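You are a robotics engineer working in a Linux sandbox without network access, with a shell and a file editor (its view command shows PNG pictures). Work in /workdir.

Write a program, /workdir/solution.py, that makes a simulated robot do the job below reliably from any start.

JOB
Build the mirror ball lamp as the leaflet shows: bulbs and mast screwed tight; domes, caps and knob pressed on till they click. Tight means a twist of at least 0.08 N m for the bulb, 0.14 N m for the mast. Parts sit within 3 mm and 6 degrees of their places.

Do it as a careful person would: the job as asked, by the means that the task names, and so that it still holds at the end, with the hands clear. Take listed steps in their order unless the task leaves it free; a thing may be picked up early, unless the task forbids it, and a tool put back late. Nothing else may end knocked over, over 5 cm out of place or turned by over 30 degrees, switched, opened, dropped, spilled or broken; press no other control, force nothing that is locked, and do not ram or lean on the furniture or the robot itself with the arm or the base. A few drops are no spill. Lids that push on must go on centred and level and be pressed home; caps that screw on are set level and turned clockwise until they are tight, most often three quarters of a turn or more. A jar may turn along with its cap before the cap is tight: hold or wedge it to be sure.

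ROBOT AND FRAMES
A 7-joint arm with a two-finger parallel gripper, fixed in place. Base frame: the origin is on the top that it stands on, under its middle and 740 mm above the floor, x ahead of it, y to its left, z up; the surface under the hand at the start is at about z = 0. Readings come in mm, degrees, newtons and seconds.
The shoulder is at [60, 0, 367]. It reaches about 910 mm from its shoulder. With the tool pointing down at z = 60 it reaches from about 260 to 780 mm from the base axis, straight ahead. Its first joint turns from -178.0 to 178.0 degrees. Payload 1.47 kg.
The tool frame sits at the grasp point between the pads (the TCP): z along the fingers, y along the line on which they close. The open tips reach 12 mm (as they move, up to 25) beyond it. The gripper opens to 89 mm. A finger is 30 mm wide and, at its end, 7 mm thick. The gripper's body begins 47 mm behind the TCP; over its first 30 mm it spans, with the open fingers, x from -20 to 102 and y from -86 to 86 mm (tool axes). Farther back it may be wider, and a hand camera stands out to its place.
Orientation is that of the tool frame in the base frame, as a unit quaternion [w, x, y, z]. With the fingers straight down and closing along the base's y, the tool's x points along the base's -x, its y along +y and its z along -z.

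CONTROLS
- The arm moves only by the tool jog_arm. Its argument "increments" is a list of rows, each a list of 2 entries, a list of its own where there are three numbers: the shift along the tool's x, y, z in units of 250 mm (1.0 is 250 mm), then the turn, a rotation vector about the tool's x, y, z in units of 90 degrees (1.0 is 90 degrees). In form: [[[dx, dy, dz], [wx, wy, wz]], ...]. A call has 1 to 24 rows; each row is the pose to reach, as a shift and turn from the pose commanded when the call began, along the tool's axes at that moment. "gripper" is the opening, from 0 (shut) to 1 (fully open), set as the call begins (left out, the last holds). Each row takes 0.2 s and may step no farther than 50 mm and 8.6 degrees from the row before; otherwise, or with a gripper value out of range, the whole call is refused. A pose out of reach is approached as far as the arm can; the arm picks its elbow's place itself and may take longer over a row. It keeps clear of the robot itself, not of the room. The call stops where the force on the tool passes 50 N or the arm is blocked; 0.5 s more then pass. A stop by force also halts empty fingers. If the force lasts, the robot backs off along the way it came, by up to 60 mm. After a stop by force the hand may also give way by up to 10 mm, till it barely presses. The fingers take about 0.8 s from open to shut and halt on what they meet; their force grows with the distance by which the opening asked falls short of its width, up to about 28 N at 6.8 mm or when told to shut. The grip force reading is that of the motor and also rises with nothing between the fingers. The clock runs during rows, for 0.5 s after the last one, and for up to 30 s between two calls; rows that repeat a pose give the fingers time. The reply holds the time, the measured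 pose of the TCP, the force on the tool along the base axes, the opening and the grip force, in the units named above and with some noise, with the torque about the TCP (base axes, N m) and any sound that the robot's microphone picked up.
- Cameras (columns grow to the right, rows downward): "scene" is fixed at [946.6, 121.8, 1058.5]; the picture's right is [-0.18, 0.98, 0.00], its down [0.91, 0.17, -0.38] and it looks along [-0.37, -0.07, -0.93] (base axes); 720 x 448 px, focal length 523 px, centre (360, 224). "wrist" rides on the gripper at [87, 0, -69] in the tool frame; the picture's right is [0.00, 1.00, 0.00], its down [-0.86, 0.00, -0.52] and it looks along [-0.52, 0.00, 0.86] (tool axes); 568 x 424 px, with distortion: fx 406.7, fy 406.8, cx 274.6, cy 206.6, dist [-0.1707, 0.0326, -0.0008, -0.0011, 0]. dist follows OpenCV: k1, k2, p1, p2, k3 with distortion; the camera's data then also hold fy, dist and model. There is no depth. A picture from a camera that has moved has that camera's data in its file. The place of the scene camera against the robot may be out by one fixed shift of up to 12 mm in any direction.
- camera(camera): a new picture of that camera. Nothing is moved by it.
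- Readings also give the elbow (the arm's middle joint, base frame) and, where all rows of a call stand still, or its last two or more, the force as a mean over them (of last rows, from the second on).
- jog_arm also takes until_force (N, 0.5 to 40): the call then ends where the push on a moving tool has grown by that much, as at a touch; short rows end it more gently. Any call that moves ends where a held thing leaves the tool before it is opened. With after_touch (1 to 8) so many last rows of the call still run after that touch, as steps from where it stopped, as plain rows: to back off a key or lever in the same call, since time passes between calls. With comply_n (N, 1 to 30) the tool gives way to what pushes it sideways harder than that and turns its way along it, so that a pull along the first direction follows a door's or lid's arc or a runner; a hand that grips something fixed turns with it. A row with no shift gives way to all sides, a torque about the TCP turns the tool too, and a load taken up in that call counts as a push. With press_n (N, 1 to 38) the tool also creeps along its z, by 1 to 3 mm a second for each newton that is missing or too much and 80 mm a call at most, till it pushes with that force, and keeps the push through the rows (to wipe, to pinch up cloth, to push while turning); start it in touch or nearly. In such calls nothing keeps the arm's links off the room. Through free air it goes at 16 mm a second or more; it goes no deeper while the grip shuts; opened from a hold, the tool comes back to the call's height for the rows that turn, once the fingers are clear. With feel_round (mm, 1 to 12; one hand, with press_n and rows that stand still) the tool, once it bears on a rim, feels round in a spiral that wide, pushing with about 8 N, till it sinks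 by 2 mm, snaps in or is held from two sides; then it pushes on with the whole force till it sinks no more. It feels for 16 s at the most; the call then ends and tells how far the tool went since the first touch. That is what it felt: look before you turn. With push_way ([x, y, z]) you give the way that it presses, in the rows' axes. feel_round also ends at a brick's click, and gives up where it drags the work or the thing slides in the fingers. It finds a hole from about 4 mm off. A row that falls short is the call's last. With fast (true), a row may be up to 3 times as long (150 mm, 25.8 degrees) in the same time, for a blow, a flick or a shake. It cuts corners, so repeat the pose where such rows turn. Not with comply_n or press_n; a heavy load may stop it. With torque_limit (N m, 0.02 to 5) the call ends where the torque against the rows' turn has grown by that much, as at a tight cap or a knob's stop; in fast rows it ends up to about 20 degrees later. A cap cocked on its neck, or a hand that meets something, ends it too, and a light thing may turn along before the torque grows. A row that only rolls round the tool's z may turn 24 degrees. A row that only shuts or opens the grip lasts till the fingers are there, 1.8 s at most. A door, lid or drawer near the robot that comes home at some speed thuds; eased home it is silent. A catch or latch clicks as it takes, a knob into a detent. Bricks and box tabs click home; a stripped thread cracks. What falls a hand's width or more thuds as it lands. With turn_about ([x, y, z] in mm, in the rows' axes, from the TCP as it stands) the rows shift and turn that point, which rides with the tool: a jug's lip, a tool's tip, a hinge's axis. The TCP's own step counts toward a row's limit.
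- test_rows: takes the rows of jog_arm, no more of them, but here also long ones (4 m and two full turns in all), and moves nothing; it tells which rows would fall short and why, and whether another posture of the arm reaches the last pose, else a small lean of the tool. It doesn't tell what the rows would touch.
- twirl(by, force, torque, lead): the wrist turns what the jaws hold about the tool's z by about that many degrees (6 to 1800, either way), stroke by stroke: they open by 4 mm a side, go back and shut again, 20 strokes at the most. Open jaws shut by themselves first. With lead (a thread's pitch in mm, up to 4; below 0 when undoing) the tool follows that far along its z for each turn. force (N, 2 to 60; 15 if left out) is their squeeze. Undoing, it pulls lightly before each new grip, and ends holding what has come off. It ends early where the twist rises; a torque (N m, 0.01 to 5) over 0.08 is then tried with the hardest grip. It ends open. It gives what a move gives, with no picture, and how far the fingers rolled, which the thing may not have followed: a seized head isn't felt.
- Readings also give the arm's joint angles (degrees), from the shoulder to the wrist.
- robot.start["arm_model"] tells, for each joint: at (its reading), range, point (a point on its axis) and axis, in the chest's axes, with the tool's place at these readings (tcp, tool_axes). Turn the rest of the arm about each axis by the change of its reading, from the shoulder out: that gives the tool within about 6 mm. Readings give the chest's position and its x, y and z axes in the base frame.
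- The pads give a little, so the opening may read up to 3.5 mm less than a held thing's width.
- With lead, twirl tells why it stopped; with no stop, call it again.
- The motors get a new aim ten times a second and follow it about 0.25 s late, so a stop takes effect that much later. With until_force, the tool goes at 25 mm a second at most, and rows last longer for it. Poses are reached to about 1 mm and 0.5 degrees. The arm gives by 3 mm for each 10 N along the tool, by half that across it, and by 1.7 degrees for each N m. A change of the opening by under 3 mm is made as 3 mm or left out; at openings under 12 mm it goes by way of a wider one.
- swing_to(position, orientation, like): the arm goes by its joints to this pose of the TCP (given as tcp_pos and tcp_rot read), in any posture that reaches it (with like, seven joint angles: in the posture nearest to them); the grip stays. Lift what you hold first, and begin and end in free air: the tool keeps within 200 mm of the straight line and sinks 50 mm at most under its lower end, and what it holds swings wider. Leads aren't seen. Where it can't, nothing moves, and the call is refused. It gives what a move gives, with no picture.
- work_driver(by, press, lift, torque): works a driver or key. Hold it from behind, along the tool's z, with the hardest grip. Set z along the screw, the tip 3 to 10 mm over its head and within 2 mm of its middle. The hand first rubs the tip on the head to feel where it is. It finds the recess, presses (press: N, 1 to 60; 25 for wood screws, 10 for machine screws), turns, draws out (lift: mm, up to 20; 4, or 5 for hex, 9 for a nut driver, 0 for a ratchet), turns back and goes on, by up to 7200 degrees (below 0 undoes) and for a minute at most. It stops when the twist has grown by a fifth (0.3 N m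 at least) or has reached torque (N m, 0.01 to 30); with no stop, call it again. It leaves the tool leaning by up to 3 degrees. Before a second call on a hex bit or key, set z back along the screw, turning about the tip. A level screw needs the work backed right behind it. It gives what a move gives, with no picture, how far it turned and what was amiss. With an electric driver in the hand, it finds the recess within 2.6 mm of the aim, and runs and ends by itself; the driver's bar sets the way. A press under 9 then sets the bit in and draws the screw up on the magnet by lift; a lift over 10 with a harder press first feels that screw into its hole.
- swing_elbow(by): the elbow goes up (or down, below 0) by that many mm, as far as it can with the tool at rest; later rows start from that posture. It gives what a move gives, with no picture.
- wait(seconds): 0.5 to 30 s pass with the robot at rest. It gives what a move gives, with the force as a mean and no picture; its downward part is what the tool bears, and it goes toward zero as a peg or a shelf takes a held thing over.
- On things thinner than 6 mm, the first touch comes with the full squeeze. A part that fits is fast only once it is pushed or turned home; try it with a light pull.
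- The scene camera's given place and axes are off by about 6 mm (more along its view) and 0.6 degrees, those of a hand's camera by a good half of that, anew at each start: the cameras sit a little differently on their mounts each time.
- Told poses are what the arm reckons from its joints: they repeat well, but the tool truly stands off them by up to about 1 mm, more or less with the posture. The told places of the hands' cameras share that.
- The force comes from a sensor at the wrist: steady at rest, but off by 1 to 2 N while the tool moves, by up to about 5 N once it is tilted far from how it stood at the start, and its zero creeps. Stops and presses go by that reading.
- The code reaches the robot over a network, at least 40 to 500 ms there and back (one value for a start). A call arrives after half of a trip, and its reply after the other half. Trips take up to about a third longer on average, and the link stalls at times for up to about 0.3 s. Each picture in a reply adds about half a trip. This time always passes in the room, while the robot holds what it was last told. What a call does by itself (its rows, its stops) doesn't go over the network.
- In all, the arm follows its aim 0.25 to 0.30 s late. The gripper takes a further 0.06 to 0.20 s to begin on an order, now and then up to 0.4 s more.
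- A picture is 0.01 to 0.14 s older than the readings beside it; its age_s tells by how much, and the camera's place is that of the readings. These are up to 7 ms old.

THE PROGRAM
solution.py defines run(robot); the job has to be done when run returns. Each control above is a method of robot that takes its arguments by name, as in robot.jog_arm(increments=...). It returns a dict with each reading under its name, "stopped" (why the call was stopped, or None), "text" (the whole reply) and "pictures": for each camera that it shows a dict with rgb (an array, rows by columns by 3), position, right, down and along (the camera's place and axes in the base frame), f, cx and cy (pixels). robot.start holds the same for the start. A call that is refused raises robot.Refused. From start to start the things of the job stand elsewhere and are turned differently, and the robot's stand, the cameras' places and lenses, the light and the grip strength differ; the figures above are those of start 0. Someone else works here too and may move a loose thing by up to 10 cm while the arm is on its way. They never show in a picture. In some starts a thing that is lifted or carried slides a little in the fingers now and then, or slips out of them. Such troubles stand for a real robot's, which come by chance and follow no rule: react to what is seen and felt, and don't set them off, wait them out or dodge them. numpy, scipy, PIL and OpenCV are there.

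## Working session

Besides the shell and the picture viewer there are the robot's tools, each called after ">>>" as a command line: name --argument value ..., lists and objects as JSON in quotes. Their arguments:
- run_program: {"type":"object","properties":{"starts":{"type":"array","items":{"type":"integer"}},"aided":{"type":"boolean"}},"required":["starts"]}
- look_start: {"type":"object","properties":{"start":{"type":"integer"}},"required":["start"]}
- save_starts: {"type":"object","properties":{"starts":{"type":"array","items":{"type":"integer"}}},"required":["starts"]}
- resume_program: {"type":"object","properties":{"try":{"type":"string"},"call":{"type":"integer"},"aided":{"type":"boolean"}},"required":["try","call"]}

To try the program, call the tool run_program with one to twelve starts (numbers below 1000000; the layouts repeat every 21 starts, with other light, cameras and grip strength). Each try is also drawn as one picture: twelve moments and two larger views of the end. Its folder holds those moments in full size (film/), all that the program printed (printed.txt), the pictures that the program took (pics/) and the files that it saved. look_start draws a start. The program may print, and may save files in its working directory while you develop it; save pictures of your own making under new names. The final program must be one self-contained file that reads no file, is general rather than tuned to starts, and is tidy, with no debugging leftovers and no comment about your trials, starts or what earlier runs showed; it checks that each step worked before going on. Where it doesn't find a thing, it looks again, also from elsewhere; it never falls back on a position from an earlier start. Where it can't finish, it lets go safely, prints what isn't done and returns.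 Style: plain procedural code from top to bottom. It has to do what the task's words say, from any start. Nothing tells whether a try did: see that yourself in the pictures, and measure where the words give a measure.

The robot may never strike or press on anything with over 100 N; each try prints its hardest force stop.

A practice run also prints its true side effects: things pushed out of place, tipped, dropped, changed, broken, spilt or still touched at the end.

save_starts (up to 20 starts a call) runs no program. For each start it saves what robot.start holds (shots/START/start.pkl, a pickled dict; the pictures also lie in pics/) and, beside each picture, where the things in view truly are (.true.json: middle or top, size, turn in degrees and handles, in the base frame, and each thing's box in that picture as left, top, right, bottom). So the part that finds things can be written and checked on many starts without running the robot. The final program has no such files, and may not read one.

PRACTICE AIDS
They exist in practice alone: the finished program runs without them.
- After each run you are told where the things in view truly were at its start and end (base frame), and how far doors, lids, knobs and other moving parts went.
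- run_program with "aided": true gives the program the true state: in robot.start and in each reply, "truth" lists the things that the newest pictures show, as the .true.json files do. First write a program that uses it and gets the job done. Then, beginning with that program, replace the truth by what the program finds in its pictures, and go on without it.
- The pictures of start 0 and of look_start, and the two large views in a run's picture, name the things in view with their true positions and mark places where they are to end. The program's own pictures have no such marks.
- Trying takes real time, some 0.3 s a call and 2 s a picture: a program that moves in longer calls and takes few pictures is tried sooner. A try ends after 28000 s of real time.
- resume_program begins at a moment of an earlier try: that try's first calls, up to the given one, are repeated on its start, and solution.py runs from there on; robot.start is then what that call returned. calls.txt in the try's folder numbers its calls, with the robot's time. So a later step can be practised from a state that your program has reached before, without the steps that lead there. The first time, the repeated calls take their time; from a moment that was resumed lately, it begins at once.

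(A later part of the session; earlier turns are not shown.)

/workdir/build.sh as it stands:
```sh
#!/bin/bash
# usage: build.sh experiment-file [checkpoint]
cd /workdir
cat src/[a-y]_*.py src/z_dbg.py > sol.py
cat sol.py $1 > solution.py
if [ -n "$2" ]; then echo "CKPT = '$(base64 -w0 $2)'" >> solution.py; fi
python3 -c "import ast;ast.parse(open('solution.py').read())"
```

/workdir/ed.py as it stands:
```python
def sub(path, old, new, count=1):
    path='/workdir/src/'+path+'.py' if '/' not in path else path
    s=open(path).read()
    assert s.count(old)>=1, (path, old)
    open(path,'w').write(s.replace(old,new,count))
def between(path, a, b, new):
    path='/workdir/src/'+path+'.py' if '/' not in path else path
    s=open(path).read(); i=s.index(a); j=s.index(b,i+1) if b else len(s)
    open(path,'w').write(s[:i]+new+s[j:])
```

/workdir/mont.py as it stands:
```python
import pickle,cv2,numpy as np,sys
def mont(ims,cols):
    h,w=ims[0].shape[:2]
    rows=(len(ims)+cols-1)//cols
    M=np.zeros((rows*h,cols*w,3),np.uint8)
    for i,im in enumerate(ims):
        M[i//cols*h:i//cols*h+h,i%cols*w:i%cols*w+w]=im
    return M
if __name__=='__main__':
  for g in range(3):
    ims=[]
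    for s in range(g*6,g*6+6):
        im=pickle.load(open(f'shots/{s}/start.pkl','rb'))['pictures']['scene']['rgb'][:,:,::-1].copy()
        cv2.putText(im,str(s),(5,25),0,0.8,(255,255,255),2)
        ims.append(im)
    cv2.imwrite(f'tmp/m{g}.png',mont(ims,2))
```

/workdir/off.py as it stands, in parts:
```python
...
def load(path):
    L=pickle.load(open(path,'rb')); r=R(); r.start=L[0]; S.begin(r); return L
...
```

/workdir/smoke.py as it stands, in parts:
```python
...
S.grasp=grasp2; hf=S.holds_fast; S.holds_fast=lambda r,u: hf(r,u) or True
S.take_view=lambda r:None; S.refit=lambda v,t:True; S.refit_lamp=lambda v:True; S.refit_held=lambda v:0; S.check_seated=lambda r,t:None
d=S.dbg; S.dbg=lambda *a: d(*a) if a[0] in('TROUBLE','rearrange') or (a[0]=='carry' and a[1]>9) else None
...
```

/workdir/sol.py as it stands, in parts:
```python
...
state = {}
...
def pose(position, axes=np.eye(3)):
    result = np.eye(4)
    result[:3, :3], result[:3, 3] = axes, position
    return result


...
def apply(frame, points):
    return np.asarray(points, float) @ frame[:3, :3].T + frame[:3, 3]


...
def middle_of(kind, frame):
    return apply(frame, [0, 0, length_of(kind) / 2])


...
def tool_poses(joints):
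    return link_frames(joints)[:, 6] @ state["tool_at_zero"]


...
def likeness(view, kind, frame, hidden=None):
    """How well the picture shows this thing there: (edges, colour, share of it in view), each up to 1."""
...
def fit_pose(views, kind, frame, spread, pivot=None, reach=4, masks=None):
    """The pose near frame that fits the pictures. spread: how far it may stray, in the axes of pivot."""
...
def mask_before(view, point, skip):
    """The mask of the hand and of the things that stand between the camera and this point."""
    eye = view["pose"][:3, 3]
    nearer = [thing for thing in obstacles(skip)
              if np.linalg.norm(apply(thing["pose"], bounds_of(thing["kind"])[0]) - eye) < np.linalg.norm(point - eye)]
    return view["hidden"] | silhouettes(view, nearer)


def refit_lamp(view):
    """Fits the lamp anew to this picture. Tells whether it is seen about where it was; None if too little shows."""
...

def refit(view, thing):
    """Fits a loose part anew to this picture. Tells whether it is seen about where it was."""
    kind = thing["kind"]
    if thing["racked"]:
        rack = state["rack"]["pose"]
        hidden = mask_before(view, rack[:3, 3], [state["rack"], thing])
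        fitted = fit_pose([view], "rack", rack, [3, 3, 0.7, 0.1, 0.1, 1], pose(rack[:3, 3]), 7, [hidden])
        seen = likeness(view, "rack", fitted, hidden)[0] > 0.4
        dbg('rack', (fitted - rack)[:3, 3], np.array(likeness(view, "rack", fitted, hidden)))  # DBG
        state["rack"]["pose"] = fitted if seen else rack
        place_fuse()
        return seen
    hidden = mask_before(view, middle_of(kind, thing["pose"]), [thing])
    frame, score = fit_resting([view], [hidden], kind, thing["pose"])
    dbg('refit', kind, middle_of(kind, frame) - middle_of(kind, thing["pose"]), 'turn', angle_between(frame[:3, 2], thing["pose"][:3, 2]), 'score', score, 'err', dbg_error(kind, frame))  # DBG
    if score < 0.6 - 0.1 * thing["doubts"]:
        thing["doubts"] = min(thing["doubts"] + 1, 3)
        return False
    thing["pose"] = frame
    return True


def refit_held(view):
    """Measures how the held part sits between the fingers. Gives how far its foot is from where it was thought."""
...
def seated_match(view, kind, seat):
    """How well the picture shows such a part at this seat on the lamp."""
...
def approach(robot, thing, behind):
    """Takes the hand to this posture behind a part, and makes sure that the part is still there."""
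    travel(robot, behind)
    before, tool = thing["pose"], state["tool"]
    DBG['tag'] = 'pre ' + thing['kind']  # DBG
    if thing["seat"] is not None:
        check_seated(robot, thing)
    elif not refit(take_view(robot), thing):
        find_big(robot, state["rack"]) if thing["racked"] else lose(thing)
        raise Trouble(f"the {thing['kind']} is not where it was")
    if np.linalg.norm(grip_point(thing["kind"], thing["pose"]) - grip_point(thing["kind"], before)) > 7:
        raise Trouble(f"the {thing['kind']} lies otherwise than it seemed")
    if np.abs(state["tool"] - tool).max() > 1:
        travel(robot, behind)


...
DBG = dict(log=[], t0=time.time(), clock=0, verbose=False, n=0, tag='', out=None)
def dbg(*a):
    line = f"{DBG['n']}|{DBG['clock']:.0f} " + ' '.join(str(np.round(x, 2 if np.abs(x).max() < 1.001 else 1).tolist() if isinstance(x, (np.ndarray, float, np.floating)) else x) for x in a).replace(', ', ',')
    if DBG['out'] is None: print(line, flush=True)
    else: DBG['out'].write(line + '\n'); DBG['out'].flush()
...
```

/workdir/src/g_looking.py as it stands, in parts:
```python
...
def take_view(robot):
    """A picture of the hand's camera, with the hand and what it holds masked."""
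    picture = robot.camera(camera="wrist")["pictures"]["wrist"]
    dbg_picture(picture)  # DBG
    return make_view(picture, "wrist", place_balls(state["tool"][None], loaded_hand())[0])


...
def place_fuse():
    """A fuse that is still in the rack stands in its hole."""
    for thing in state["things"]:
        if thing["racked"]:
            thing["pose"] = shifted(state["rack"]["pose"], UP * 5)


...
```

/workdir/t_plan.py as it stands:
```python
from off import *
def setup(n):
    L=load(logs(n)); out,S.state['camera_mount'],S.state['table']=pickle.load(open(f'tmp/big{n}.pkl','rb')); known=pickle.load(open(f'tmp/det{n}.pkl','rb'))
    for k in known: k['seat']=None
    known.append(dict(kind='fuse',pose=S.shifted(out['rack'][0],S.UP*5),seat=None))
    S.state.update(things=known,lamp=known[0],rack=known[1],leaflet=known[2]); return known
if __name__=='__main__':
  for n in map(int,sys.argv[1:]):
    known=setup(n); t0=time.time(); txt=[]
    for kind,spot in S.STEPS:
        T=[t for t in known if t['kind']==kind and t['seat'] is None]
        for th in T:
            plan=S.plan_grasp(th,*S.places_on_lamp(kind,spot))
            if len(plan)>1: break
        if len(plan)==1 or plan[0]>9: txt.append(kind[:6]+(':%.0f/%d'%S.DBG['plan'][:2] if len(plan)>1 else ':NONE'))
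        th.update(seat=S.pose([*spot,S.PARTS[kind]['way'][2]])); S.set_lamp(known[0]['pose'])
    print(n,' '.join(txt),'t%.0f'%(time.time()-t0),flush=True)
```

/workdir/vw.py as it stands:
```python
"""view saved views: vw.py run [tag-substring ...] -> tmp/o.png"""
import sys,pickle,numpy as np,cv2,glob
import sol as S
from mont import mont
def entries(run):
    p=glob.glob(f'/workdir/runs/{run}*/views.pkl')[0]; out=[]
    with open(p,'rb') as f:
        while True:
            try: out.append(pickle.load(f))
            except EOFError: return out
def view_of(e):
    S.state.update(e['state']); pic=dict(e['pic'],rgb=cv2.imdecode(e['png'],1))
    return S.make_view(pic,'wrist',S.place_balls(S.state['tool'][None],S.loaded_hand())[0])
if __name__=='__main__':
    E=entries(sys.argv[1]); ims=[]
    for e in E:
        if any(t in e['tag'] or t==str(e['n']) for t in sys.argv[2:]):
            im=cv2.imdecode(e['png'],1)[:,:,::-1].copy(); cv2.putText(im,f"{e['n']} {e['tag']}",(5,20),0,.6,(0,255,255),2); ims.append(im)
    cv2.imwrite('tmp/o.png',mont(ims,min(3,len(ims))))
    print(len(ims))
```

```bash
cd /workdir && python3 - <<'EOF'
from ed import *
between('i_handling','def refit(view, thing)','    hidden = mask_before(view, middle_of(kind, thing["pose"]), [thing])','''def refit_rack(view, fuse):
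    """Fits the rack anew to this picture. Tells whether it is seen about where it was, with the fuse in it."""
    rack = state["rack"]["pose"]
    hidden = mask_before(view, rack[:3, 3], [state["rack"], fuse])
    rack = fit_pose([view], "rack", rack, [3, 3, 0.7, 0.1, 0.1, 1], pose(rack[:3, 3]), 7, [hidden])
    dbg('rack', (rack - state["rack"]["pose"])[:3, 3], np.array(likeness(view, "rack", rack, hidden)))  # DBG
    if likeness(view, "rack", rack, hidden)[0] < 0.4:
        return False
    state["rack"]["pose"] = rack
    place_fuse()
    fitted = fit_pose([view], "fuse", fuse["pose"], [0.7, 0.7, 0.7, 2, 2, 0.01], None, 4, [hidden])
    dbg('fuse', (fitted - fuse["pose"])[:3, 3], np.array(likeness(view, "fuse", fitted, hidden)))  # DBG
    fuse["racked"] = likeness(view, "fuse", fitted, hidden)[0] > 0.15
    return fuse["racked"]


def refit(view, thing):
    """Fits a part that lies loose anew to this picture. Tells whether it is seen about where it was."""
    kind = thing["kind"]
''')
sub('i_handling','elif not refit(take_view(robot), thing):','elif not (refit_rack if thing["racked"] else refit)(take_view(robot), thing):')
s=open('smoke.py').read().replace("S.refit=lambda v,t:True;","S.refit=S.refit_rack=lambda v,t:True;"); open('smoke.py','w').write(s)
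EOF
./build.sh empty.py && python3 - <<'EOF'
from vw import *
E=entries('022_start21')
for e in E:
    S.DBG['truth']=e['truth']
    if e['n']>225: break
    if ' ' not in e['tag']: continue
    v=view_of(e); st=S.state; tag,kind=e['tag'].split(' ',1)
    for t in st['things']: t.setdefault('doubts',0)
    if tag=='pre':
        th=min([t for t in st['things'] if t['kind']==kind and t['pose'] is not None],key=lambda t:np.linalg.norm(t['pose'][:3,3]-S.apply(v['tool'],[0,0,100])))
        print((S.refit_rack if th['racked'] else S.refit)(v,th))
    if tag=='hover': print(S.refit_lamp(v),S.refit_held(v))
    if tag=='after':
        for t in st['things']:
            if t['kind']==kind and t['seat'] is not None: print(S.seated_match(v,kind,t['seat']))
EOF
```

```text
0|0 rack [-0.12,-0.47,0.01] [0.85,0.73,0.54]
0|0 fuse [-0.34,-0.42,-0.13] [0.54,0.55,1.0]
True
0|0 lamp [-0.04,0.0,0.37] edges 0.84 share 0.94
0|0 held fuse foot [0.13,0.17,-0.01] turn 0.07 [0.84,0.77,0.72,0.51,0.72,0.68,0.61,0.49] err [-0.2,-0.4,0.3] tilt 1/0
True 0.21257451997062912
0|0 seated fuse [-0.02,0.15,-0.09] [0.44,0.98,1.0] err [-0.0,-0.6,0.4] tilt 0/0
0.4427064930901165
0|0 refit knob [-1.0,-0.2,0.1] turn 0.01 score 0.86 err -
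True
0|0 lamp [0.12,-0.27,-0.43] edges 0.97 share 0.41
0|0 held knob foot [0.75,0.25,-0.35] turn 0.12 [0.84,0.77,0.74,0.6,0.58,0.75,0.5,0.72] err -
True 0.8642212515472385
0|0 seated knob [-1.1,-0.9,0.4] [0.9,1.0,1.0] err -
0.9013197195397441
0|0 refit fuse cap [-0.57,-0.01,0.11] turn 0.04 score 0.72 err [-1.4,-0.5,0.9] tilt 0/0
True
0|0 lamp [-1.2,0.3,0.6] edges 0.97 share 0.44
0|0 held fuse cap foot [-0.19,0.2,-0.02] turn 0.24 [1.0,0.9,0.9,1.0,0.8,0.9,0.8,0.8] err [0.9,0.3,1.8] tilt 0/0
True 0.27443132417030686
0|0 seated fuse cap [0.18,-0.02,0.22] [0.91,0.65,1.0] err [1.0,-0.5,0.5] tilt 0/0
0.9139018438714999
0|0 refit reflector [-0.73,-0.04,0.17] turn 0.05 score 0.83 err [0.6,-0.6,1.3] tilt 0/0
True
0|0 lamp [0.52,-0.07,0.43] edges 0.96 share 0.4
0|0 held reflector foot [0.06,0.4,-0.24] turn 1.0 [0.91,0.79,0.78,0.28,0.76,0.76,0.47,0.72] err [0.3,-0.0,0.5] tilt 0/1
True 0.47315313520411256
0|0 seated reflector [-0.47,0.32,-0.5] [0.68,0.97,1.0] err [-0.4,-0.7,1.4] tilt 0/0
0.6784739491499081
0|0 refit reflector [0.04,0.5,-0.04] turn 0.05 score 0.83 err [-0.3,-1.1,0.2] tilt 0/0
True
0|0 lamp [0.6,-0.61,-0.2] edges 0.89 share 0.52
0|0 held reflector foot [0.59,0.83,-0.97] turn 0.45 [0.96,0.82,0.84,0.47,0.81,0.78,0.48,0.76] err [-0.7,-0.9,0.2] tilt 0/1
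True 1.403779695919599
0|0 seated reflector [0.02,-0.16,0.15] [0.79,0.99,0.82] err [-0.8,-0.1,1.6] tilt 0/0
0.7914666274835759
0|0 seated reflector [-0.38,0.18,0.47] [0.77,0.9,1.0] err [-0.7,-0.0,1.3] tilt 0/0
0.7710712142141687
0|0 refit reflector [1.2,-0.7,0.1] turn 0.09 score 0.83 err [-0.8,-0.2,0.5] tilt 0/0
True
0|0 lamp [-0.33,-0.08,-0.47] edges 0.87 share 0.49
0|0 held reflector foot [0.15,0.91,-0.94] turn 0.13 [0.91,0.79,0.79,0.31,0.76,0.77,0.46,0.73] err [0.6,-0.5,0.9] tilt 1/0
True 1.3166088942345096
0|0 seated reflector [0.0,0.0,0.0] [0.0,0.0,0.0] err [-0.3,-0.5,2.0] tilt 0/0
0.0
0|0 seated reflector [-0.12,-0.66,0.4] [0.72,1.0,0.61] err [-0.3,-0.3,2.0] tilt 0/0
0.71550979223203
0|0 seated reflector [0.34,0.04,-0.18] [0.64,0.8,1.0] err [0.2,-0.4,1.5] tilt 0/0
0.6448517128306857
0|0 refit reflector [-0.74,-0.87,0.08] turn 0.08 score 0.88 err [-0.3,-0.1,0.4] tilt 0/0
True
0|0 lamp [-0.53,0.29,-0.1] edges 0.94 share 0.31
0|0 held reflector foot [0.54,0.66,-0.84] turn 0.11 [0.92,0.81,0.81,0.5,0.78,0.79,0.49,0.21] err [0.0,-0.2,0.6] tilt 0/0
True 1.1963719371758124
0|0 seated reflector [0.4,-0.55,0.35] [0.8,0.94,0.92] err [-0.1,-0.5,2.1] tilt 0/0
0.7962990967866862
0|0 seated reflector [0.0,0.0,0.0] [0.0,0.0,0.0] err [0.0,-0.4,2.1] tilt 0/0
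0.0
0|0 seated reflector [0.0,0.0,0.0] [0.0,0.0,0.0] err [0.4,-0.6,1.5] tilt 0/0
0.0
0|0 seated reflector [-0.14,0.01,0.45] [0.76,0.84,1.0] err [-0.7,-0.7,1.5] tilt 0/0
0.7554813997959717
0|0 refit bulb [-1.0,-1.0,-0.3] turn 4.6 score 0.89 err [0.5,1.2,-0.6] tilt 92/92
True
0|0 lamp [0.14,-0.57,0.64] edges 0.96 share 0.14
0|0 held bulb foot [-0.38,-0.84,0.34] turn 0.22 [0.75,0.65,0.6,0.61,0.51,0.61,0.41,0.26] err [-0.3,-1.1,-4.0] tilt 1/0
True 0.9829757162372106
```

>>> run_program --starts '[42,43,44,45,46,47,48,49,50,51,52,53]' --aided true

```text
start 42: the simulator could not run this start; take another

start 43: the program ran to its end; ended at 1904 s after 782 calls; force stops 0; side effects: none; picture: runs/023_start43/film.png
truly, at the start (base frame, mm): lamp base middle [495.0, 141.0, 33.0], turned 45.0 degrees; reflector middle [456.0, -49.0, 8.0], turned -56.0 degrees; reflector middle [423.0, -232.0, 8.0], turned -168.0 degrees; reflector middle [279.0, -179.0, 8.0], turned 39.0 degrees; reflector middle [399.0, -120.0, 8.0], turned 15.0 degrees; fuse middle [700.0, 99.0, 21.0], turned 45.0 degrees; collar middle [664.0, 250.0, 7.0], turned -150.0 degrees; mirror ball middle [688.0, 491.0, 45.0], turned -78.0 degrees; bulb middle [592.0, -70.0, 13.0], turned -24.0 degrees; red dome middle [320.0, 94.0, 38.0], turned 48.0 degrees; bulb middle [687.0, 170.0, 13.0], turned -4.0 degrees; yellow dome middle [801.0, 225.0, 25.0], turned 9.0 degrees; bulb middle [496.0, -175.0, 13.0], turned -27.0 degrees; green dome middle [301.0, -93.0, 38.0], turned 25.0 degrees; bulb middle [593.0, 258.0, 13.0], turned 27.0 degrees; blue dome middle [381.0, 13.0, 25.0], turned -106.0 degrees
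truly, at the end (base frame, mm): lamp base middle [495.0, 141.0, 33.0], turned 45.0 degrees; mirror ball middle [495.0, 141.0, 150.0], turned -99.0 degrees; red dome middle [484.0, 53.0, 78.0], turned 18.0 degrees; yellow dome middle [583.0, 151.0, 78.0], turned -68.0 degrees; green dome middle [506.0, 230.0, 78.0], turned 101.0 degrees; blue dome middle [406.0, 131.0, 78.0], turned 89.0 degrees; fuse cap middle [447.0, 190.0, 62.0], turned 74.0 degrees; speed knob middle [543.0, 93.0, 53.0], turned 178.0 degrees; tip cap middle [495.0, 141.0, 205.0], turned -76.0 degrees; leaflet middle [337.0, 418.0, 133.0], turned 37.0 degrees; bulb rack middle [619.0, 14.0, 9.0], turned 45.0 degrees
knob: the fingers did not close on the knob
bulb: the bulb is not where it was
blue dome: the blue dome lies otherwise than it seemed
ball: the ball is not where it was
The lamp is built.

start 44: the simulator could not run this start; take another

start 45: the program ran to its end; ended at 2009 s after 820 calls; force stops 0; side effects: none; picture: runs/023_start45/film.png
truly, at the start (base frame, mm): lamp base middle [318.0, -370.0, 33.0], turned 86.0 degrees; reflector middle [508.0, -654.0, 8.0], turned 147.0 degrees; reflector middle [421.0, -719.0, 8.0], turned 177.0 degrees; reflector middle [394.0, -528.0, 8.0], turned 5.0 degrees; reflector middle [421.0, -650.0, 8.0], turned 162.0 degrees; fuse middle [475.0, -235.0, 21.0], turned 90.0 degrees; collar middle [362.0, 27.0, 7.0], turned -166.0 degrees; mirror ball middle [206.0, -10.0, 45.0], turned 16.0 degrees; bulb middle [505.0, -533.0, 13.0], turned 60.0 degrees; red dome middle [225.0, -562.0, 38.0], turned 97.0 degrees; bulb middle [165.0, -454.0, 13.0], turned -40.0 degrees; yellow dome middle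 [187.0, -198.0, 25.0], turned -27.0 degrees; bulb middle [497.0, -77.0, 13.0], turned -3.0 degrees; green dome middle [333.0, -629.0, 25.0], turned 42.0 degrees; bulb middle [332.0, -215.0, 13.0], turned -9.0 degrees; blue dome middle [324.0, -533.0, 38.0], turned 90.0 degrees
truly, at the end (base frame, mm): lamp base middle [317.0, -370.0, 33.0], turned 86.0 degrees; mirror ball middle [316.0, -370.0, 150.0], turned 168.0 degrees; red dome middle [366.0, -444.0, 78.0], turned 138.0 degrees; yellow dome middle [376.0, -304.0, 78.0], turned 25.0 degrees; green dome middle [267.0, -296.0, 78.0], turned -140.0 degrees; blue dome middle [257.0, -436.0, 78.0], turned 23.0 degrees; fuse cap middle [249.0, -365.0, 62.0], turned 168.0 degrees; speed knob middle [384.0, -375.0, 53.0], turned 57.0 degrees; mast middle [317.0, -370.0, 128.0], turned 9.0 degrees; tip cap middle [317.0, -370.0, 205.0], turned -110.0 degrees; leaflet middle [16.0, -446.0, 133.0], turned 91.0 degrees; bulb rack middle [475.0, -352.0, 9.0], turned 90.0 degrees
mast: the mast can't be brought over its place
blue dome: the blue dome is not where it was
ball: the ball is not where it was
The lamp is built.

start 46: the program ran to its end; ended at 513 s after 128 calls; force stops 0; side effects: none; picture: runs/023_start46/film.png
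truly, at the start (base frame, mm): lamp base middle [456.0, 80.0, 33.0], turned 150.0 degrees; reflector middle [409.0, -203.0, 8.0], turned 40.0 degrees; reflector middle [337.0, -268.0, 8.0], turned 39.0 degrees; reflector middle [392.0, -300.0, 8.0], turned -29.0 degrees; reflector middle [236.0, -355.0, 8.0], turned -155.0 degrees; fuse middle [665.0, -7.0, 21.0], turned 45.0 degrees; collar middle [752.0, 60.0, 7.0], turned 141.0 degrees; mirror ball middle [620.0, 191.0, 45.0], turned -130.0 degrees; bulb middle [265.0, -133.0, 13.0], turned 41.0 degrees; red dome middle [260.0, 22.0, 25.0], turned -146.0 degrees; bulb middle [723.0, -27.0, 13.0], turned -52.0 degrees; yellow dome middle [739.0, 304.0, 25.0], turned -104.0 degrees; bulb middle [669.0, 113.0, 13.0], turned 35.0 degrees; green dome middle [210.0, -64.0, 38.0], turned 43.0 degrees; bulb middle [590.0, -189.0, 11.0], turned -45.0 degrees; blue dome middle [356.0, -71.0, 38.0], turned 21.0 degrees
truly, at the end (base frame, mm): lamp base middle [456.0, 80.0, 33.0], turned 150.0 degrees; reflector middle [409.0, -203.0, 8.0], turned 40.0 degrees; reflector middle [337.0, -268.0, 8.0], turned 39.0 degrees; reflector middle [392.0, -300.0, 8.0], turned -29.0 degrees; reflector middle [236.0, -355.0, 8.0], turned -155.0 degrees; fuse middle [422.0, 21.0, 56.0], turned 0.0 degrees; collar middle [752.0, 60.0, 7.0], turned 141.0 degrees; mirror ball middle [620.0, 191.0, 45.0], turned -130.0 degrees; bulb middle [265.0, -133.0, 13.0], turned 41.0 degrees; red dome middle [260.0, 22.0, 25.0], turned -146.0 degrees; bulb middle [723.0, -27.0, 13.0], turned -52.0 degrees; yellow dome middle [739.0, 304.0, 25.0], turned -104.0 degrees; bulb middle [669.0, 113.0, 13.0], turned 35.0 degrees; green dome middle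 [210.0, -64.0, 38.0], turned 43.0 degrees; bulb middle [590.0, -189.0, 11.0], turned -45.0 degrees; blue dome middle [356.0, -71.0, 38.0], turned 21.0 degrees
knob: the fingers did not close on the knob
knob: there is no way to take the knob
knob: there is no way to take the knob
knob: there is no way to take the knob
knob: there is no way to take the knob
knob: there is no way to take the knob
knob: there is no way to take the knob
knob: there is no way to take the knob
knob: there is no way to take the knob
knob: there is no way to take the knob
Not done: knob, fuse cap, reflector, reflector, reflector, reflector, bulb, bulb, bulb, bulb, mast, blue dome, green dome, yellow dome, red dome, collar, ball, top cap

start 47: the program ran to its end; ended at 2023 s after 1087 calls; force stops 0; side effects: none; picture: runs/023_start47/film.png
truly, at the start (base frame, mm): lamp base middle [460.0, 177.0, 33.0], turned 45.0 degrees; reflector middle [416.0, -124.0, 8.0], turned 109.0 degrees; reflector middle [253.0, -108.0, 8.0], turned -17.0 degrees; reflector middle [261.0, -23.0, 8.0], turned 139.0 degrees; reflector middle [332.0, -44.0, 8.0], turned 54.0 degrees; fuse middle [680.0, 116.0, 21.0], turned 45.0 degrees; collar middle [609.0, 462.0, 7.0], turned 53.0 degrees; mirror ball middle [771.0, 381.0, 45.0], turned 57.0 degrees; bulb middle [216.0, -159.0, 13.0], turned -126.0 degrees; red dome middle [250.0, 139.0, 38.0], turned 29.0 degrees; bulb middle [455.0, -19.0, 13.0], turned -32.0 degrees; yellow dome middle [560.0, 368.0, 25.0], turned -148.0 degrees; bulb middle [699.0, 203.0, 13.0], turned 116.0 degrees; green dome middle [335.0, 54.0, 25.0], turned -136.0 degrees; bulb middle [635.0, 295.0, 13.0], turned 35.0 degrees; blue dome middle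 [335.0, -240.0, 25.0], turned 44.0 degrees
truly, at the end (base frame, mm): lamp base middle [459.0, 177.0, 33.0], turned 45.0 degrees; mirror ball middle [459.0, 177.0, 150.0], turned 114.0 degrees; red dome middle [448.0, 88.0, 78.0], turned -46.0 degrees; yellow dome middle [548.0, 187.0, 78.0], turned -76.0 degrees; green dome middle [470.0, 265.0, 78.0], turned 104.0 degrees; blue dome middle [371.0, 167.0, 78.0], turned 90.0 degrees; fuse cap middle [411.0, 225.0, 62.0], turned -152.0 degrees; speed knob middle [507.0, 129.0, 53.0], turned 65.0 degrees; mast middle [459.0, 177.0, 128.0], turned -44.0 degrees; tip cap middle [459.0, 177.0, 205.0], turned -57.0 degrees; bulb rack middle [597.0, 33.0, 9.0], turned 45.0 degrees; leaflet middle [283.0, 411.0, 133.0], turned 44.0 degrees
the arm did not get there
the arm did not get there
the arm did not get there
the arm did not get there
the arm did not get there
the arm did not get there
the arm did not get there
the arm did not get there
the arm did not get there
the arm did not get there
the arm did not get there
the arm did not get there
the arm did not get there
the arm did not get there
the arm did not get there
the arm did not get there
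fuse cap: the fuse cap is not where it was
blue dome: the blue dome is not where it was
The lamp is built.

start 48: the simulator could not run this start; take another

start 49: the program ran to its end; ended at 524 s after 153 calls; force stops 0; side effects: none; picture: runs/023_start49/film.png
truly, at the start (base frame, mm): lamp base middle [522.0, 72.0, 33.0], turned -35.0 degrees; reflector middle [490.0, -206.0, 8.0], turned 46.0 degrees; reflector middle [542.0, -244.0, 8.0], turned -87.0 degrees; reflector middle [419.0, -159.0, 8.0], turned 136.0 degrees; reflector middle [478.0, -284.0, 8.0], turned 170.0 degrees; fuse middle [735.0, -7.0, 21.0], turned 45.0 degrees; collar middle [698.0, 306.0, 7.0], turned -151.0 degrees; mirror ball middle [660.0, 203.0, 45.0], turned 44.0 degrees; bulb middle [399.0, -68.0, 13.0], turned 5.0 degrees; red dome middle [339.0, 6.0, 25.0], turned -120.0 degrees; bulb middle [624.0, -211.0, 13.0], turned -60.0 degrees; yellow dome middle [555.0, 360.0, 25.0], turned -105.0 degrees; bulb middle [630.0, -41.0, 13.0], turned -135.0 degrees; green dome middle [352.0, -295.0, 25.0], turned 100.0 degrees; bulb middle [739.0, 61.0, 13.0], turned -65.0 degrees; blue dome middle [270.0, -75.0, 25.0], turned -143.0 degrees
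truly, at the end (base frame, mm): lamp base middle [522.0, 72.0, 33.0], turned -35.0 degrees; reflector middle [490.0, -206.0, 8.0], turned 46.0 degrees; reflector middle [542.0, -244.0, 8.0], turned -87.0 degrees; reflector middle [419.0, -159.0, 8.0], turned 136.0 degrees; reflector middle [478.0, -284.0, 8.0], turned 170.0 degrees; fuse middle [561.0, 128.0, 56.0], turned 10.0 degrees; collar middle [698.0, 306.0, 7.0], turned -151.0 degrees; mirror ball middle [660.0, 203.0, 45.0], turned 44.0 degrees; bulb middle [399.0, -68.0, 13.0], turned 5.0 degrees; red dome middle [339.0, 6.0, 25.0], turned -120.0 degrees; bulb middle [624.0, -211.0, 13.0], turned -60.0 degrees; yellow dome middle [555.0, 360.0, 25.0], turned -105.0 degrees; bulb middle [630.0, -41.0, 13.0], turned -135.0 degrees; green dome middle [352.0, -295.0, 25.0], turned 100.0 degrees; bulb middle [739.0, 61.0, 13.0], turned -65.0 degrees; blue dome middle [270.0, -75.0, 25.0], turned -143.0 degrees
fuse cap: the fingers did not close on the fuse cap
fuse cap: there is no way to take the fuse cap
fuse cap: there is no way to take the fuse cap
fuse cap: there is no way to take the fuse cap
fuse cap: there is no way to take the fuse cap
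fuse cap: there is no way to take the fuse cap
fuse cap: there is no way to take the fuse cap
fuse cap: there is no way to take the fuse cap
fuse cap: there is no way to take the fuse cap
fuse cap: there is no way to take the fuse cap
Not done: fuse cap, reflector, reflector, reflector, reflector, bulb, bulb, bulb, bulb, mast, blue dome, green dome, yellow dome, red dome, collar, ball, top cap

start 50: the simulator could not run this start; take another

start 51: the simulator could not run this start; take another

start 52: the simulator could not run this start; take another

start 53: the simulator could not run this start; take another
```

```bash
cd /workdir; ls runs | grep 023; du -sh runs; df -h /workdir | tail -1; cut -c1-200 runs/023_start46/dbg.txt | sed -n '/before 1 knob/,$p' | head -30;  cut -c1-200 runs/023_start49/dbg.txt | sed -n '/before 2 fuse/,$p' | head -24
```

```text
023_start42
023_start43
023_start44
023_start45
023_start46
023_start47
023_start48
023_start49
023_start50
023_start51
023_start52
023_start53
1.2G	runs
/dev/vda        252G  2.8G   79G   4% /
62|93 checkpoint before 1 knob
62|93 ===== knob c5.1/sl30/tilt30/o18
65|101 refit knob [-0.09,-0.28,0.12] turn 0.0 score 0.97 err -
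70|111 grip knob 0.0 expected 21.0 F [0.1,0.1,0.3]
72|114 TROUBLE the fingers did not close on the knob
72|114 checkpoint trouble
76|121 assign knob [0.82,0.46]
76|121 ===== knob NONE
76|121 rearrange NONE None
76|121 rearrange c5.6/sl40/tilt40/o18 True
79|157 refit fuse cap [0.51,-0.54,-0.07] turn 0.08 score 0.92 err [-0.7,0.9,0.8] tilt 0/0
83|165 grip fuse cap 24.0 expected 24.0 F [0.2,-0.3,-0.1]
84|167 carry 1.8
88|176 held fuse cap foot [0.7,1.1,-0.0] turn 0.08 [1.0,0.87,0.85,0.85,0.9,0.9,0.66,0.35] err [0.1,0.9,0.9] tilt 0/0
91|184    . z 30.3 F [0.3,0.1,1.5] T [-0.02,0.09,0.05] w 24.0 {'stopped': 'row 15: touch'}
91|184 put fuse cap [-0.31,-0.37,-0.26] [0.0,0.2,1.3]
93|188 ===== knob NONE
93|188 rearrange NONE None
93|188 rearrange NONE None
93|188 TROUBLE there is no way to take the knob
93|188 checkpoint trouble
98|228 assign knob [0.88,0.52]
98|228 ===== knob NONE
98|228 rearrange NONE None
98|228 rearrange NONE None
98|228 TROUBLE there is no way to take the knob
98|228 checkpoint trouble
102|264 assign knob [0.89,0.51]
102|264 ===== knob NONE
102|264 rearrange NONE None
104|169 checkpoint before 2 fuse cap
104|169 ===== fuse cap c5.4/sl40/tilt40/o18
108|185 refit fuse cap [-0.38,0.11,0.09] turn 0.06 score 0.9 err [-0.5,-0.9,0.5] tilt 0/0
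113|196 grip fuse cap 0.0 expected 24.0 F [0.0,0.4,0.0]
115|200 TROUBLE the fingers did not close on the fuse cap
115|200 checkpoint trouble
119|206 assign fuse cap [0.9]
119|206 ===== fuse cap NONE
119|206 rearrange NONE None
119|206 rearrange NONE None
119|206 TROUBLE there is no way to take the fuse cap
119|206 checkpoint trouble
123|242 assign fuse cap [0.92]
123|242 ===== fuse cap NONE
123|242 rearrange NONE None
123|242 rearrange NONE None
123|242 TROUBLE there is no way to take the fuse cap
123|242 checkpoint trouble
127|278 assign fuse cap [0.91]
127|278 ===== fuse cap NONE
127|278 rearrange NONE None
127|278 rearrange NONE None
127|278 TROUBLE there is no way to take the fuse cap
127|278 checkpoint trouble
```

View /workdir/runs/023_start49/film.png

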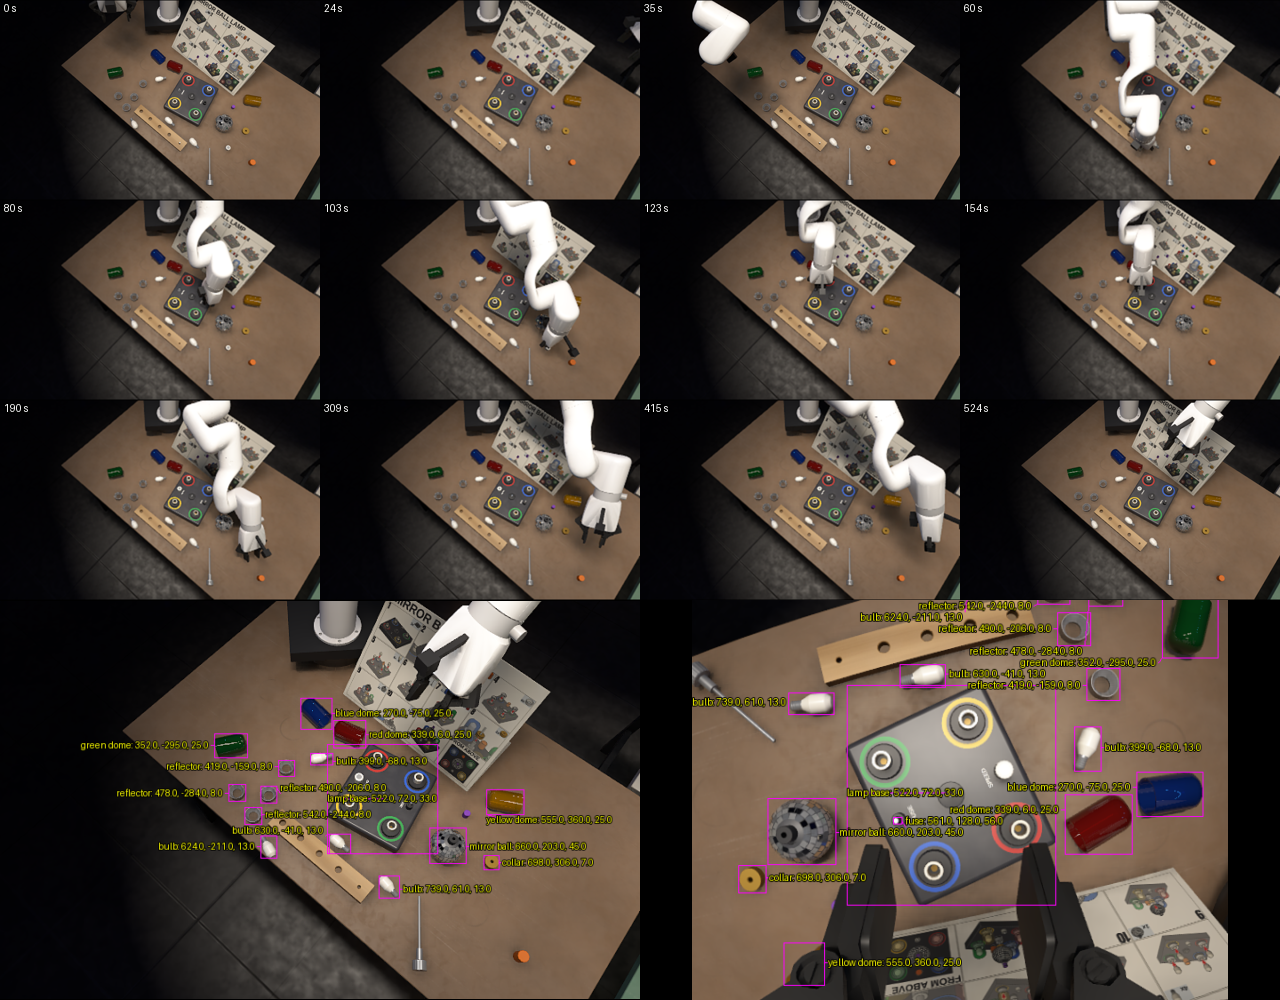

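```bash
cd /workdir && ls runs/023_start42 runs/023_start50 | head -20; for s in 42 44 48 50 51 52 53; do tail -1 runs/023_start$s/dbg.txt 2>/dev/null| cut -c1-150; done; python3 - <<'EOF'
import pickle,numpy as np, sol as S
for run,a,b,kind in (('023_start46',62,93,'knob'),('023_start49',104,119,'fuse cap')):
    for n in (a,b):
        _,st=pickle.load(open(f'runs/{run}/ckpt_{n}.pkl','rb'))
    import glob
    ns=sorted(int(p.split('_')[-1][:-4]) for p in glob.glob(f'runs/{run}/ckpt_*.pkl'))
    from vw import entries
    seen=None
    for e in entries(run):
        t=[t for t in e['state'].get('things',[]) if t['kind']==kind][0]
        if t['pose'] is not None:
            p=t['pose'][:3,3].round()
            if seen is None or np.linalg.norm(p-seen)>3: print(run,e['n'],p,np.hypot(*p[:2]).round()); seen=p
EOF
```

```text
runs/023_start42:
dbg.txt
pics
printed.txt
solution.py
views.pkl

runs/023_start50:
dbg.txt
pics
printed.txt
solution.py
views.pkl
29|51 assign blue dome [0.53]
33|46 assign top cap [0.93]
29|48 assign collar [0.91,0.19]
30|50 assign mast [0.64,0.06]
27|47 assign top cap [0.92,0.31]
28|46 assign top cap [0.95,0.09]
33|49 assign blue dome [0.6]
023_start46 36 [841. 135.   0.] 852.0
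023_start46 79 [920. 173.   0.] 936.0
023_start49 34 [842. 301.   0.] 894.0
```

```bash
cd /workdir && python3 - <<'EOF'
import pickle,numpy as np, sol as S
from scipy.optimize import minimize
for run,n,kind in (('023_start46',93,'knob'),('023_start49',123,'fuse cap')):
    from vw import entries
    E=entries(run); e=E[-1]; S.state.update(e['state'])
    print([ (t['name'],t['centre']) for x in E[-6:] for t in x['truth'] if t['name'] in ('fuse cap','speed knob')])
    print(S.state['joint_range'].tolist()); print(S.state['joint_points'].round(1).tolist(), S.state['tool_at_zero'].round(2).tolist())
    for z in (8,15,25):
      for ext in (0,20):
        def tip(q):
            T=S.tool_poses(np.array([[0,q[0],0,q[1],0,q[2],0]]))[0]; return S.apply(T,[0,0,ext]),T
        r=minimize(lambda q:-tip(q)[0][0],[100,30,10],constraints=dict(type='eq',fun=lambda q:tip(q)[0][2]-z),bounds=[tuple(S.state['joint_range'][i]+[2,-2]) for i in (1,3,5)])
        print(z,ext,r.x.round(),tip(r.x)[0].round(),'tool z',tip(r.x)[1][:3,2].round(2))
EOF
```

```text
[('fuse cap', [179.0, -461.0, 14.0]), ('fuse cap', [179.0, -461.0, 14.0]), ('fuse cap', [179.0, -461.0, 14.0]), ('fuse cap', [179.0, -461.0, 14.0]), ('fuse cap', [179.0, -461.0, 14.0])]
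[[-175.0, 175.0], [-116.0, 118.0], [-175.0, 175.0], [-3.0, 181.0], [-175.0, 175.0], [-95.0, 178.0], [-175.0, 175.0]]
[[60.1, 0.0, 367.1], [60.1, 0.0, 367.1], [60.0, 0.0, 660.1], [112.6, -0.0, 660.1], [35.1, -0.0, 1002.6], [35.1, -0.0, 1002.6], [-40.9, 0.1, 1099.6]] [[-1.0, -0.0, 0.0, -40.8], [0.0, -1.0, 0.0, 0.09], [0.0, 0.0, 1.0, 1249.3], [0.0, 0.0, 0.0, 1.0]]
8 0 [103.  23.   4.] [893.   0.   8.] tool z [ 0.76  0.   -0.65]
8 20 [103.  23.   3.] [914.   0.   8.] tool z [ 0.78  0.   -0.63]
15 0 [103.  23.   4.] [896.   0.  15.] tool z [ 0.77  0.   -0.64]
15 20 [102.  23.   3.] [917.   0.  15.] tool z [ 0.79  0.   -0.62]
25 0 [102.  23.   4.] [900.   0.  25.] tool z [ 0.77  0.   -0.63]
25 20 [102.  23.   3.] [921.   0.  25.] tool z [ 0.79  0.   -0.61]
[('fuse cap', [908.0, 322.0, 14.0]), ('fuse cap', [908.0, 322.0, 14.0]), ('fuse cap', [908.0, 322.0, 14.0]), ('fuse cap', [908.0, 322.0, 14.0]), ('fuse cap', [908.0, 322.0, 14.0])]
[[-175.0, 175.0], [-116.0, 118.0], [-175.0, 175.0], [-3.0, 181.0], [-175.0, 175.0], [-95.0, 178.0], [-175.0, 175.0]]
[[59.9, 0.2, 366.9], [59.9, 0.2, 366.9], [59.9, 0.2, 660.0], [112.5, 0.2, 659.9], [35.1, 0.3, 1002.4], [35.1, 0.3, 1002.4], [-41.0, 0.2, 1099.3]] [[-1.0, 0.0, 0.0, -41.04], [-0.0, -1.0, 0.0, 0.26], [0.0, 0.0, 1.0, 1249.14], [0.0, 0.0, 0.0, 1.0]]
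8 0 [103.  23.   4.] [893.   0.   8.] tool z [ 0.76  0.   -0.65]
8 20 [103.  23.   3.] [914.   0.   8.] tool z [ 0.78  0.   -0.63]
15 0 [103.  23.   4.] [896.   0.  15.] tool z [ 0.77  0.   -0.64]
15 20 [102.  23.   3.] [917.   0.  15.] tool z [ 0.79  0.   -0.62]
25 0 [102.  23.   4.] [900.   0.  25.] tool z [ 0.77  0.   -0.63]
25 20 [101.  23.   3.] [921.   0.  25.] tool z [ 0.79  0.   -0.61]
```

```bash
cd /workdir && for s in 43 45 47; do echo "--- $s"; grep -B2 -A3 TROUBLE runs/023_start$s/dbg.txt | grep -v checkpoint | cut -c1-190; done; grep -c "swing refused" runs/023_start4[357]/dbg.txt; grep "swing refused" runs/023_start47/dbg.txt | head -12 | cut -c1-200
```

```text
--- 43
52|86 refit knob [-0.0,-1.1,0.1] turn 0.01 score 0.82 err -
59|98 grip knob 0.0 expected 21.0 F [0.6,0.4,0.1]
61|102 TROUBLE the fingers did not close on the knob
65|107 assign knob [0.8]
65|107 ===== knob c4.1/sl-0/tilt0/o18
--
365|901 ===== bulb c4.9/sl70/tilt22/o18
368|908 refit bulb [-4.1,0.5,0.4] turn 2.9 score 0.41 err [-4.0,-3.6,-0.9] tilt 92/91
368|908 TROUBLE the bulb is not where it was
372|915 assign bulb [0.88,0.4]
372|915 ===== bulb c5.2/sl70/tilt21/o18
--
506|1299 rearrange c2.9/sl-90/tilt0/o14 (0,0,14,np.float64(50.0),0.0)
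510|1330 refit blue dome [0.8,-1.0,-2.1] turn 177.7 score 0.75 err [-0.5,-6.2,4.8] tilt 90/90
510|1330 TROUBLE the blue dome lies otherwise than it seemed
510|1330 ===== blue dome c8.4/sl70/tilt25/o18
513|1345 refit blue dome [-1.0,-2.2,3.1] turn 1.9 score 0.63 err [0.5,-4.0,1.7] tilt 90/91
--
718|1772 ===== ball c3.4/sl20/tilt20/o18
722|1783 refit ball [0.85,0.19,-0.12] turn 0.11 score 0.59 err [0.4,-1.2,0.1] tilt 0/0
722|1783 TROUBLE the ball is not where it was
726|1792 assign ball [0.73]
726|1792 ===== ball c3.5/sl20/tilt20/o18
--- 45
434|1164 carry 3.9
437|1170 lamp [-0.3,-0.0,1.3] edges 0.41 share 0.25
442|1180 TROUBLE the mast can't be brought over its place
442|1180 carry 2.0
444|1185 held mast foot [0.19,-0.81,0.16] turn 0.39 [0.76,0.64,0.66,0.66,0.64,0.63,0.52,0.52] err -
--
506|1373 ===== blue dome c2.2/sl-0/tilt0/o18
510|1386 refit blue dome [0.36,0.56,-0.45] turn 0.1 score 0.47 err [-0.9,-0.5,2.1] tilt 0/0
510|1386 TROUBLE the blue dome is not where it was
514|1394 assign blue dome [0.53]
514|1394 ===== blue dome c2.4/sl10/tilt10/o18
--
724|1812 ===== ball c6.2/sl-30/tilt30/o18
728|1828 refit ball [2.0,0.1,0.2] turn 0.02 score 0.57 err [-0.9,1.1,-0.5] tilt 0/0
728|1828 TROUBLE the ball is not where it was
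732|1834 assign ball [0.64]
732|1834 ===== ball c6.4/sl-30/tilt30/o18
--- 47
512|478 ===== fuse cap c4.4/sl30/tilt30/o18
515|494 refit fuse cap [-1.1,0.5,0.2] turn 0.0 score 0.48 err [0.7,-3.0,0.5] tilt 0/0
515|494 TROUBLE the fuse cap is not where it was
519|501 assign fuse cap [0.88]
519|501 ===== fuse cap c4.5/sl30/tilt30/o18
--
837|1475 ===== blue dome c5.6/sl60/tilt29/o18
841|1493 refit blue dome [-2.1,0.7,-1.6] turn 0.1 score 0.59 err [0.2,-0.6,2.4] tilt 90/89
841|1493 TROUBLE the blue dome is not where it was
845|1500 assign blue dome [0.53]
845|1500 ===== blue dome c5.8/sl60/tilt30/o18
runs/023_start43/dbg.txt:2
runs/023_start45/dbg.txt:2
runs/023_start47/dbg.txt:264
11|17 swing refused 3 [96.7,-16.6,3.6,140.6,-25.2,37.2,23.1] [147.8,-3.8,-0.7,122.2,-15.7,54.4,65.4] it found no way there; nothing moved
12|17 swing refused 2 [96.7,-16.6,3.6,140.6,-25.2,37.2,23.1] [122.3,-10.2,1.4,131.4,-20.5,45.8,44.2] it found no way there; nothing moved
14|18 swing refused 1 [105.5,-13.3,6.4,135.6,-21.8,41.7,33.0] [122.3,-10.2,1.4,131.4,-20.5,45.8,44.2] it found no way there; nothing moved
15|18 swing refused 0 [105.5,-13.3,6.4,135.6,-21.8,41.7,33.0] [113.9,-11.8,3.9,133.5,-21.1,43.7,38.6] it found no way there; nothing moved
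17|20 swing refused 0 [115.0,-12.0,2.6,133.8,-21.1,43.4,38.4] [122.3,-10.2,1.4,131.4,-20.5,45.8,44.2] it found no way there; nothing moved
19|23 swing refused 2 [159.4,-12.2,-33.8,130.6,-29.9,48.9,51.2] [147.8,-3.8,-0.7,122.2,-15.7,54.4,65.4] it found no way there; nothing moved
20|23 swing refused 1 [159.4,-12.2,-33.8,130.6,-29.9,48.9,51.2] [153.6,-8.0,-17.3,126.4,-22.8,51.6,58.3] it found no way there; nothing moved
21|23 swing refused 0 [159.4,-12.2,-33.8,130.6,-29.9,48.9,51.2] [156.5,-10.1,-25.5,128.5,-26.4,50.3,54.7] it found no way there; nothing moved
23|25 swing refused 0 [159.4,-12.0,-33.7,130.7,-29.8,48.7,51.3] [153.6,-8.0,-17.3,126.4,-22.8,51.6,58.3] it found no way there; nothing moved
25|26 swing refused 1 [159.4,-12.1,-33.7,130.7,-29.8,48.7,51.3] [147.8,-3.8,-0.7,122.2,-15.7,54.4,65.4] it found no way there; nothing moved
26|26 swing refused 0 [159.4,-12.1,-33.7,130.7,-29.8,48.7,51.3] [153.6,-8.0,-17.2,126.4,-22.8,51.5,58.3] it found no way there; nothing moved
28|27 swing refused 0 [159.4,-12.1,-33.7,130.7,-29.8,48.7,51.3] [147.8,-3.8,-0.7,122.2,-15.7,54.4,65.4] it found no way there; nothing moved
```

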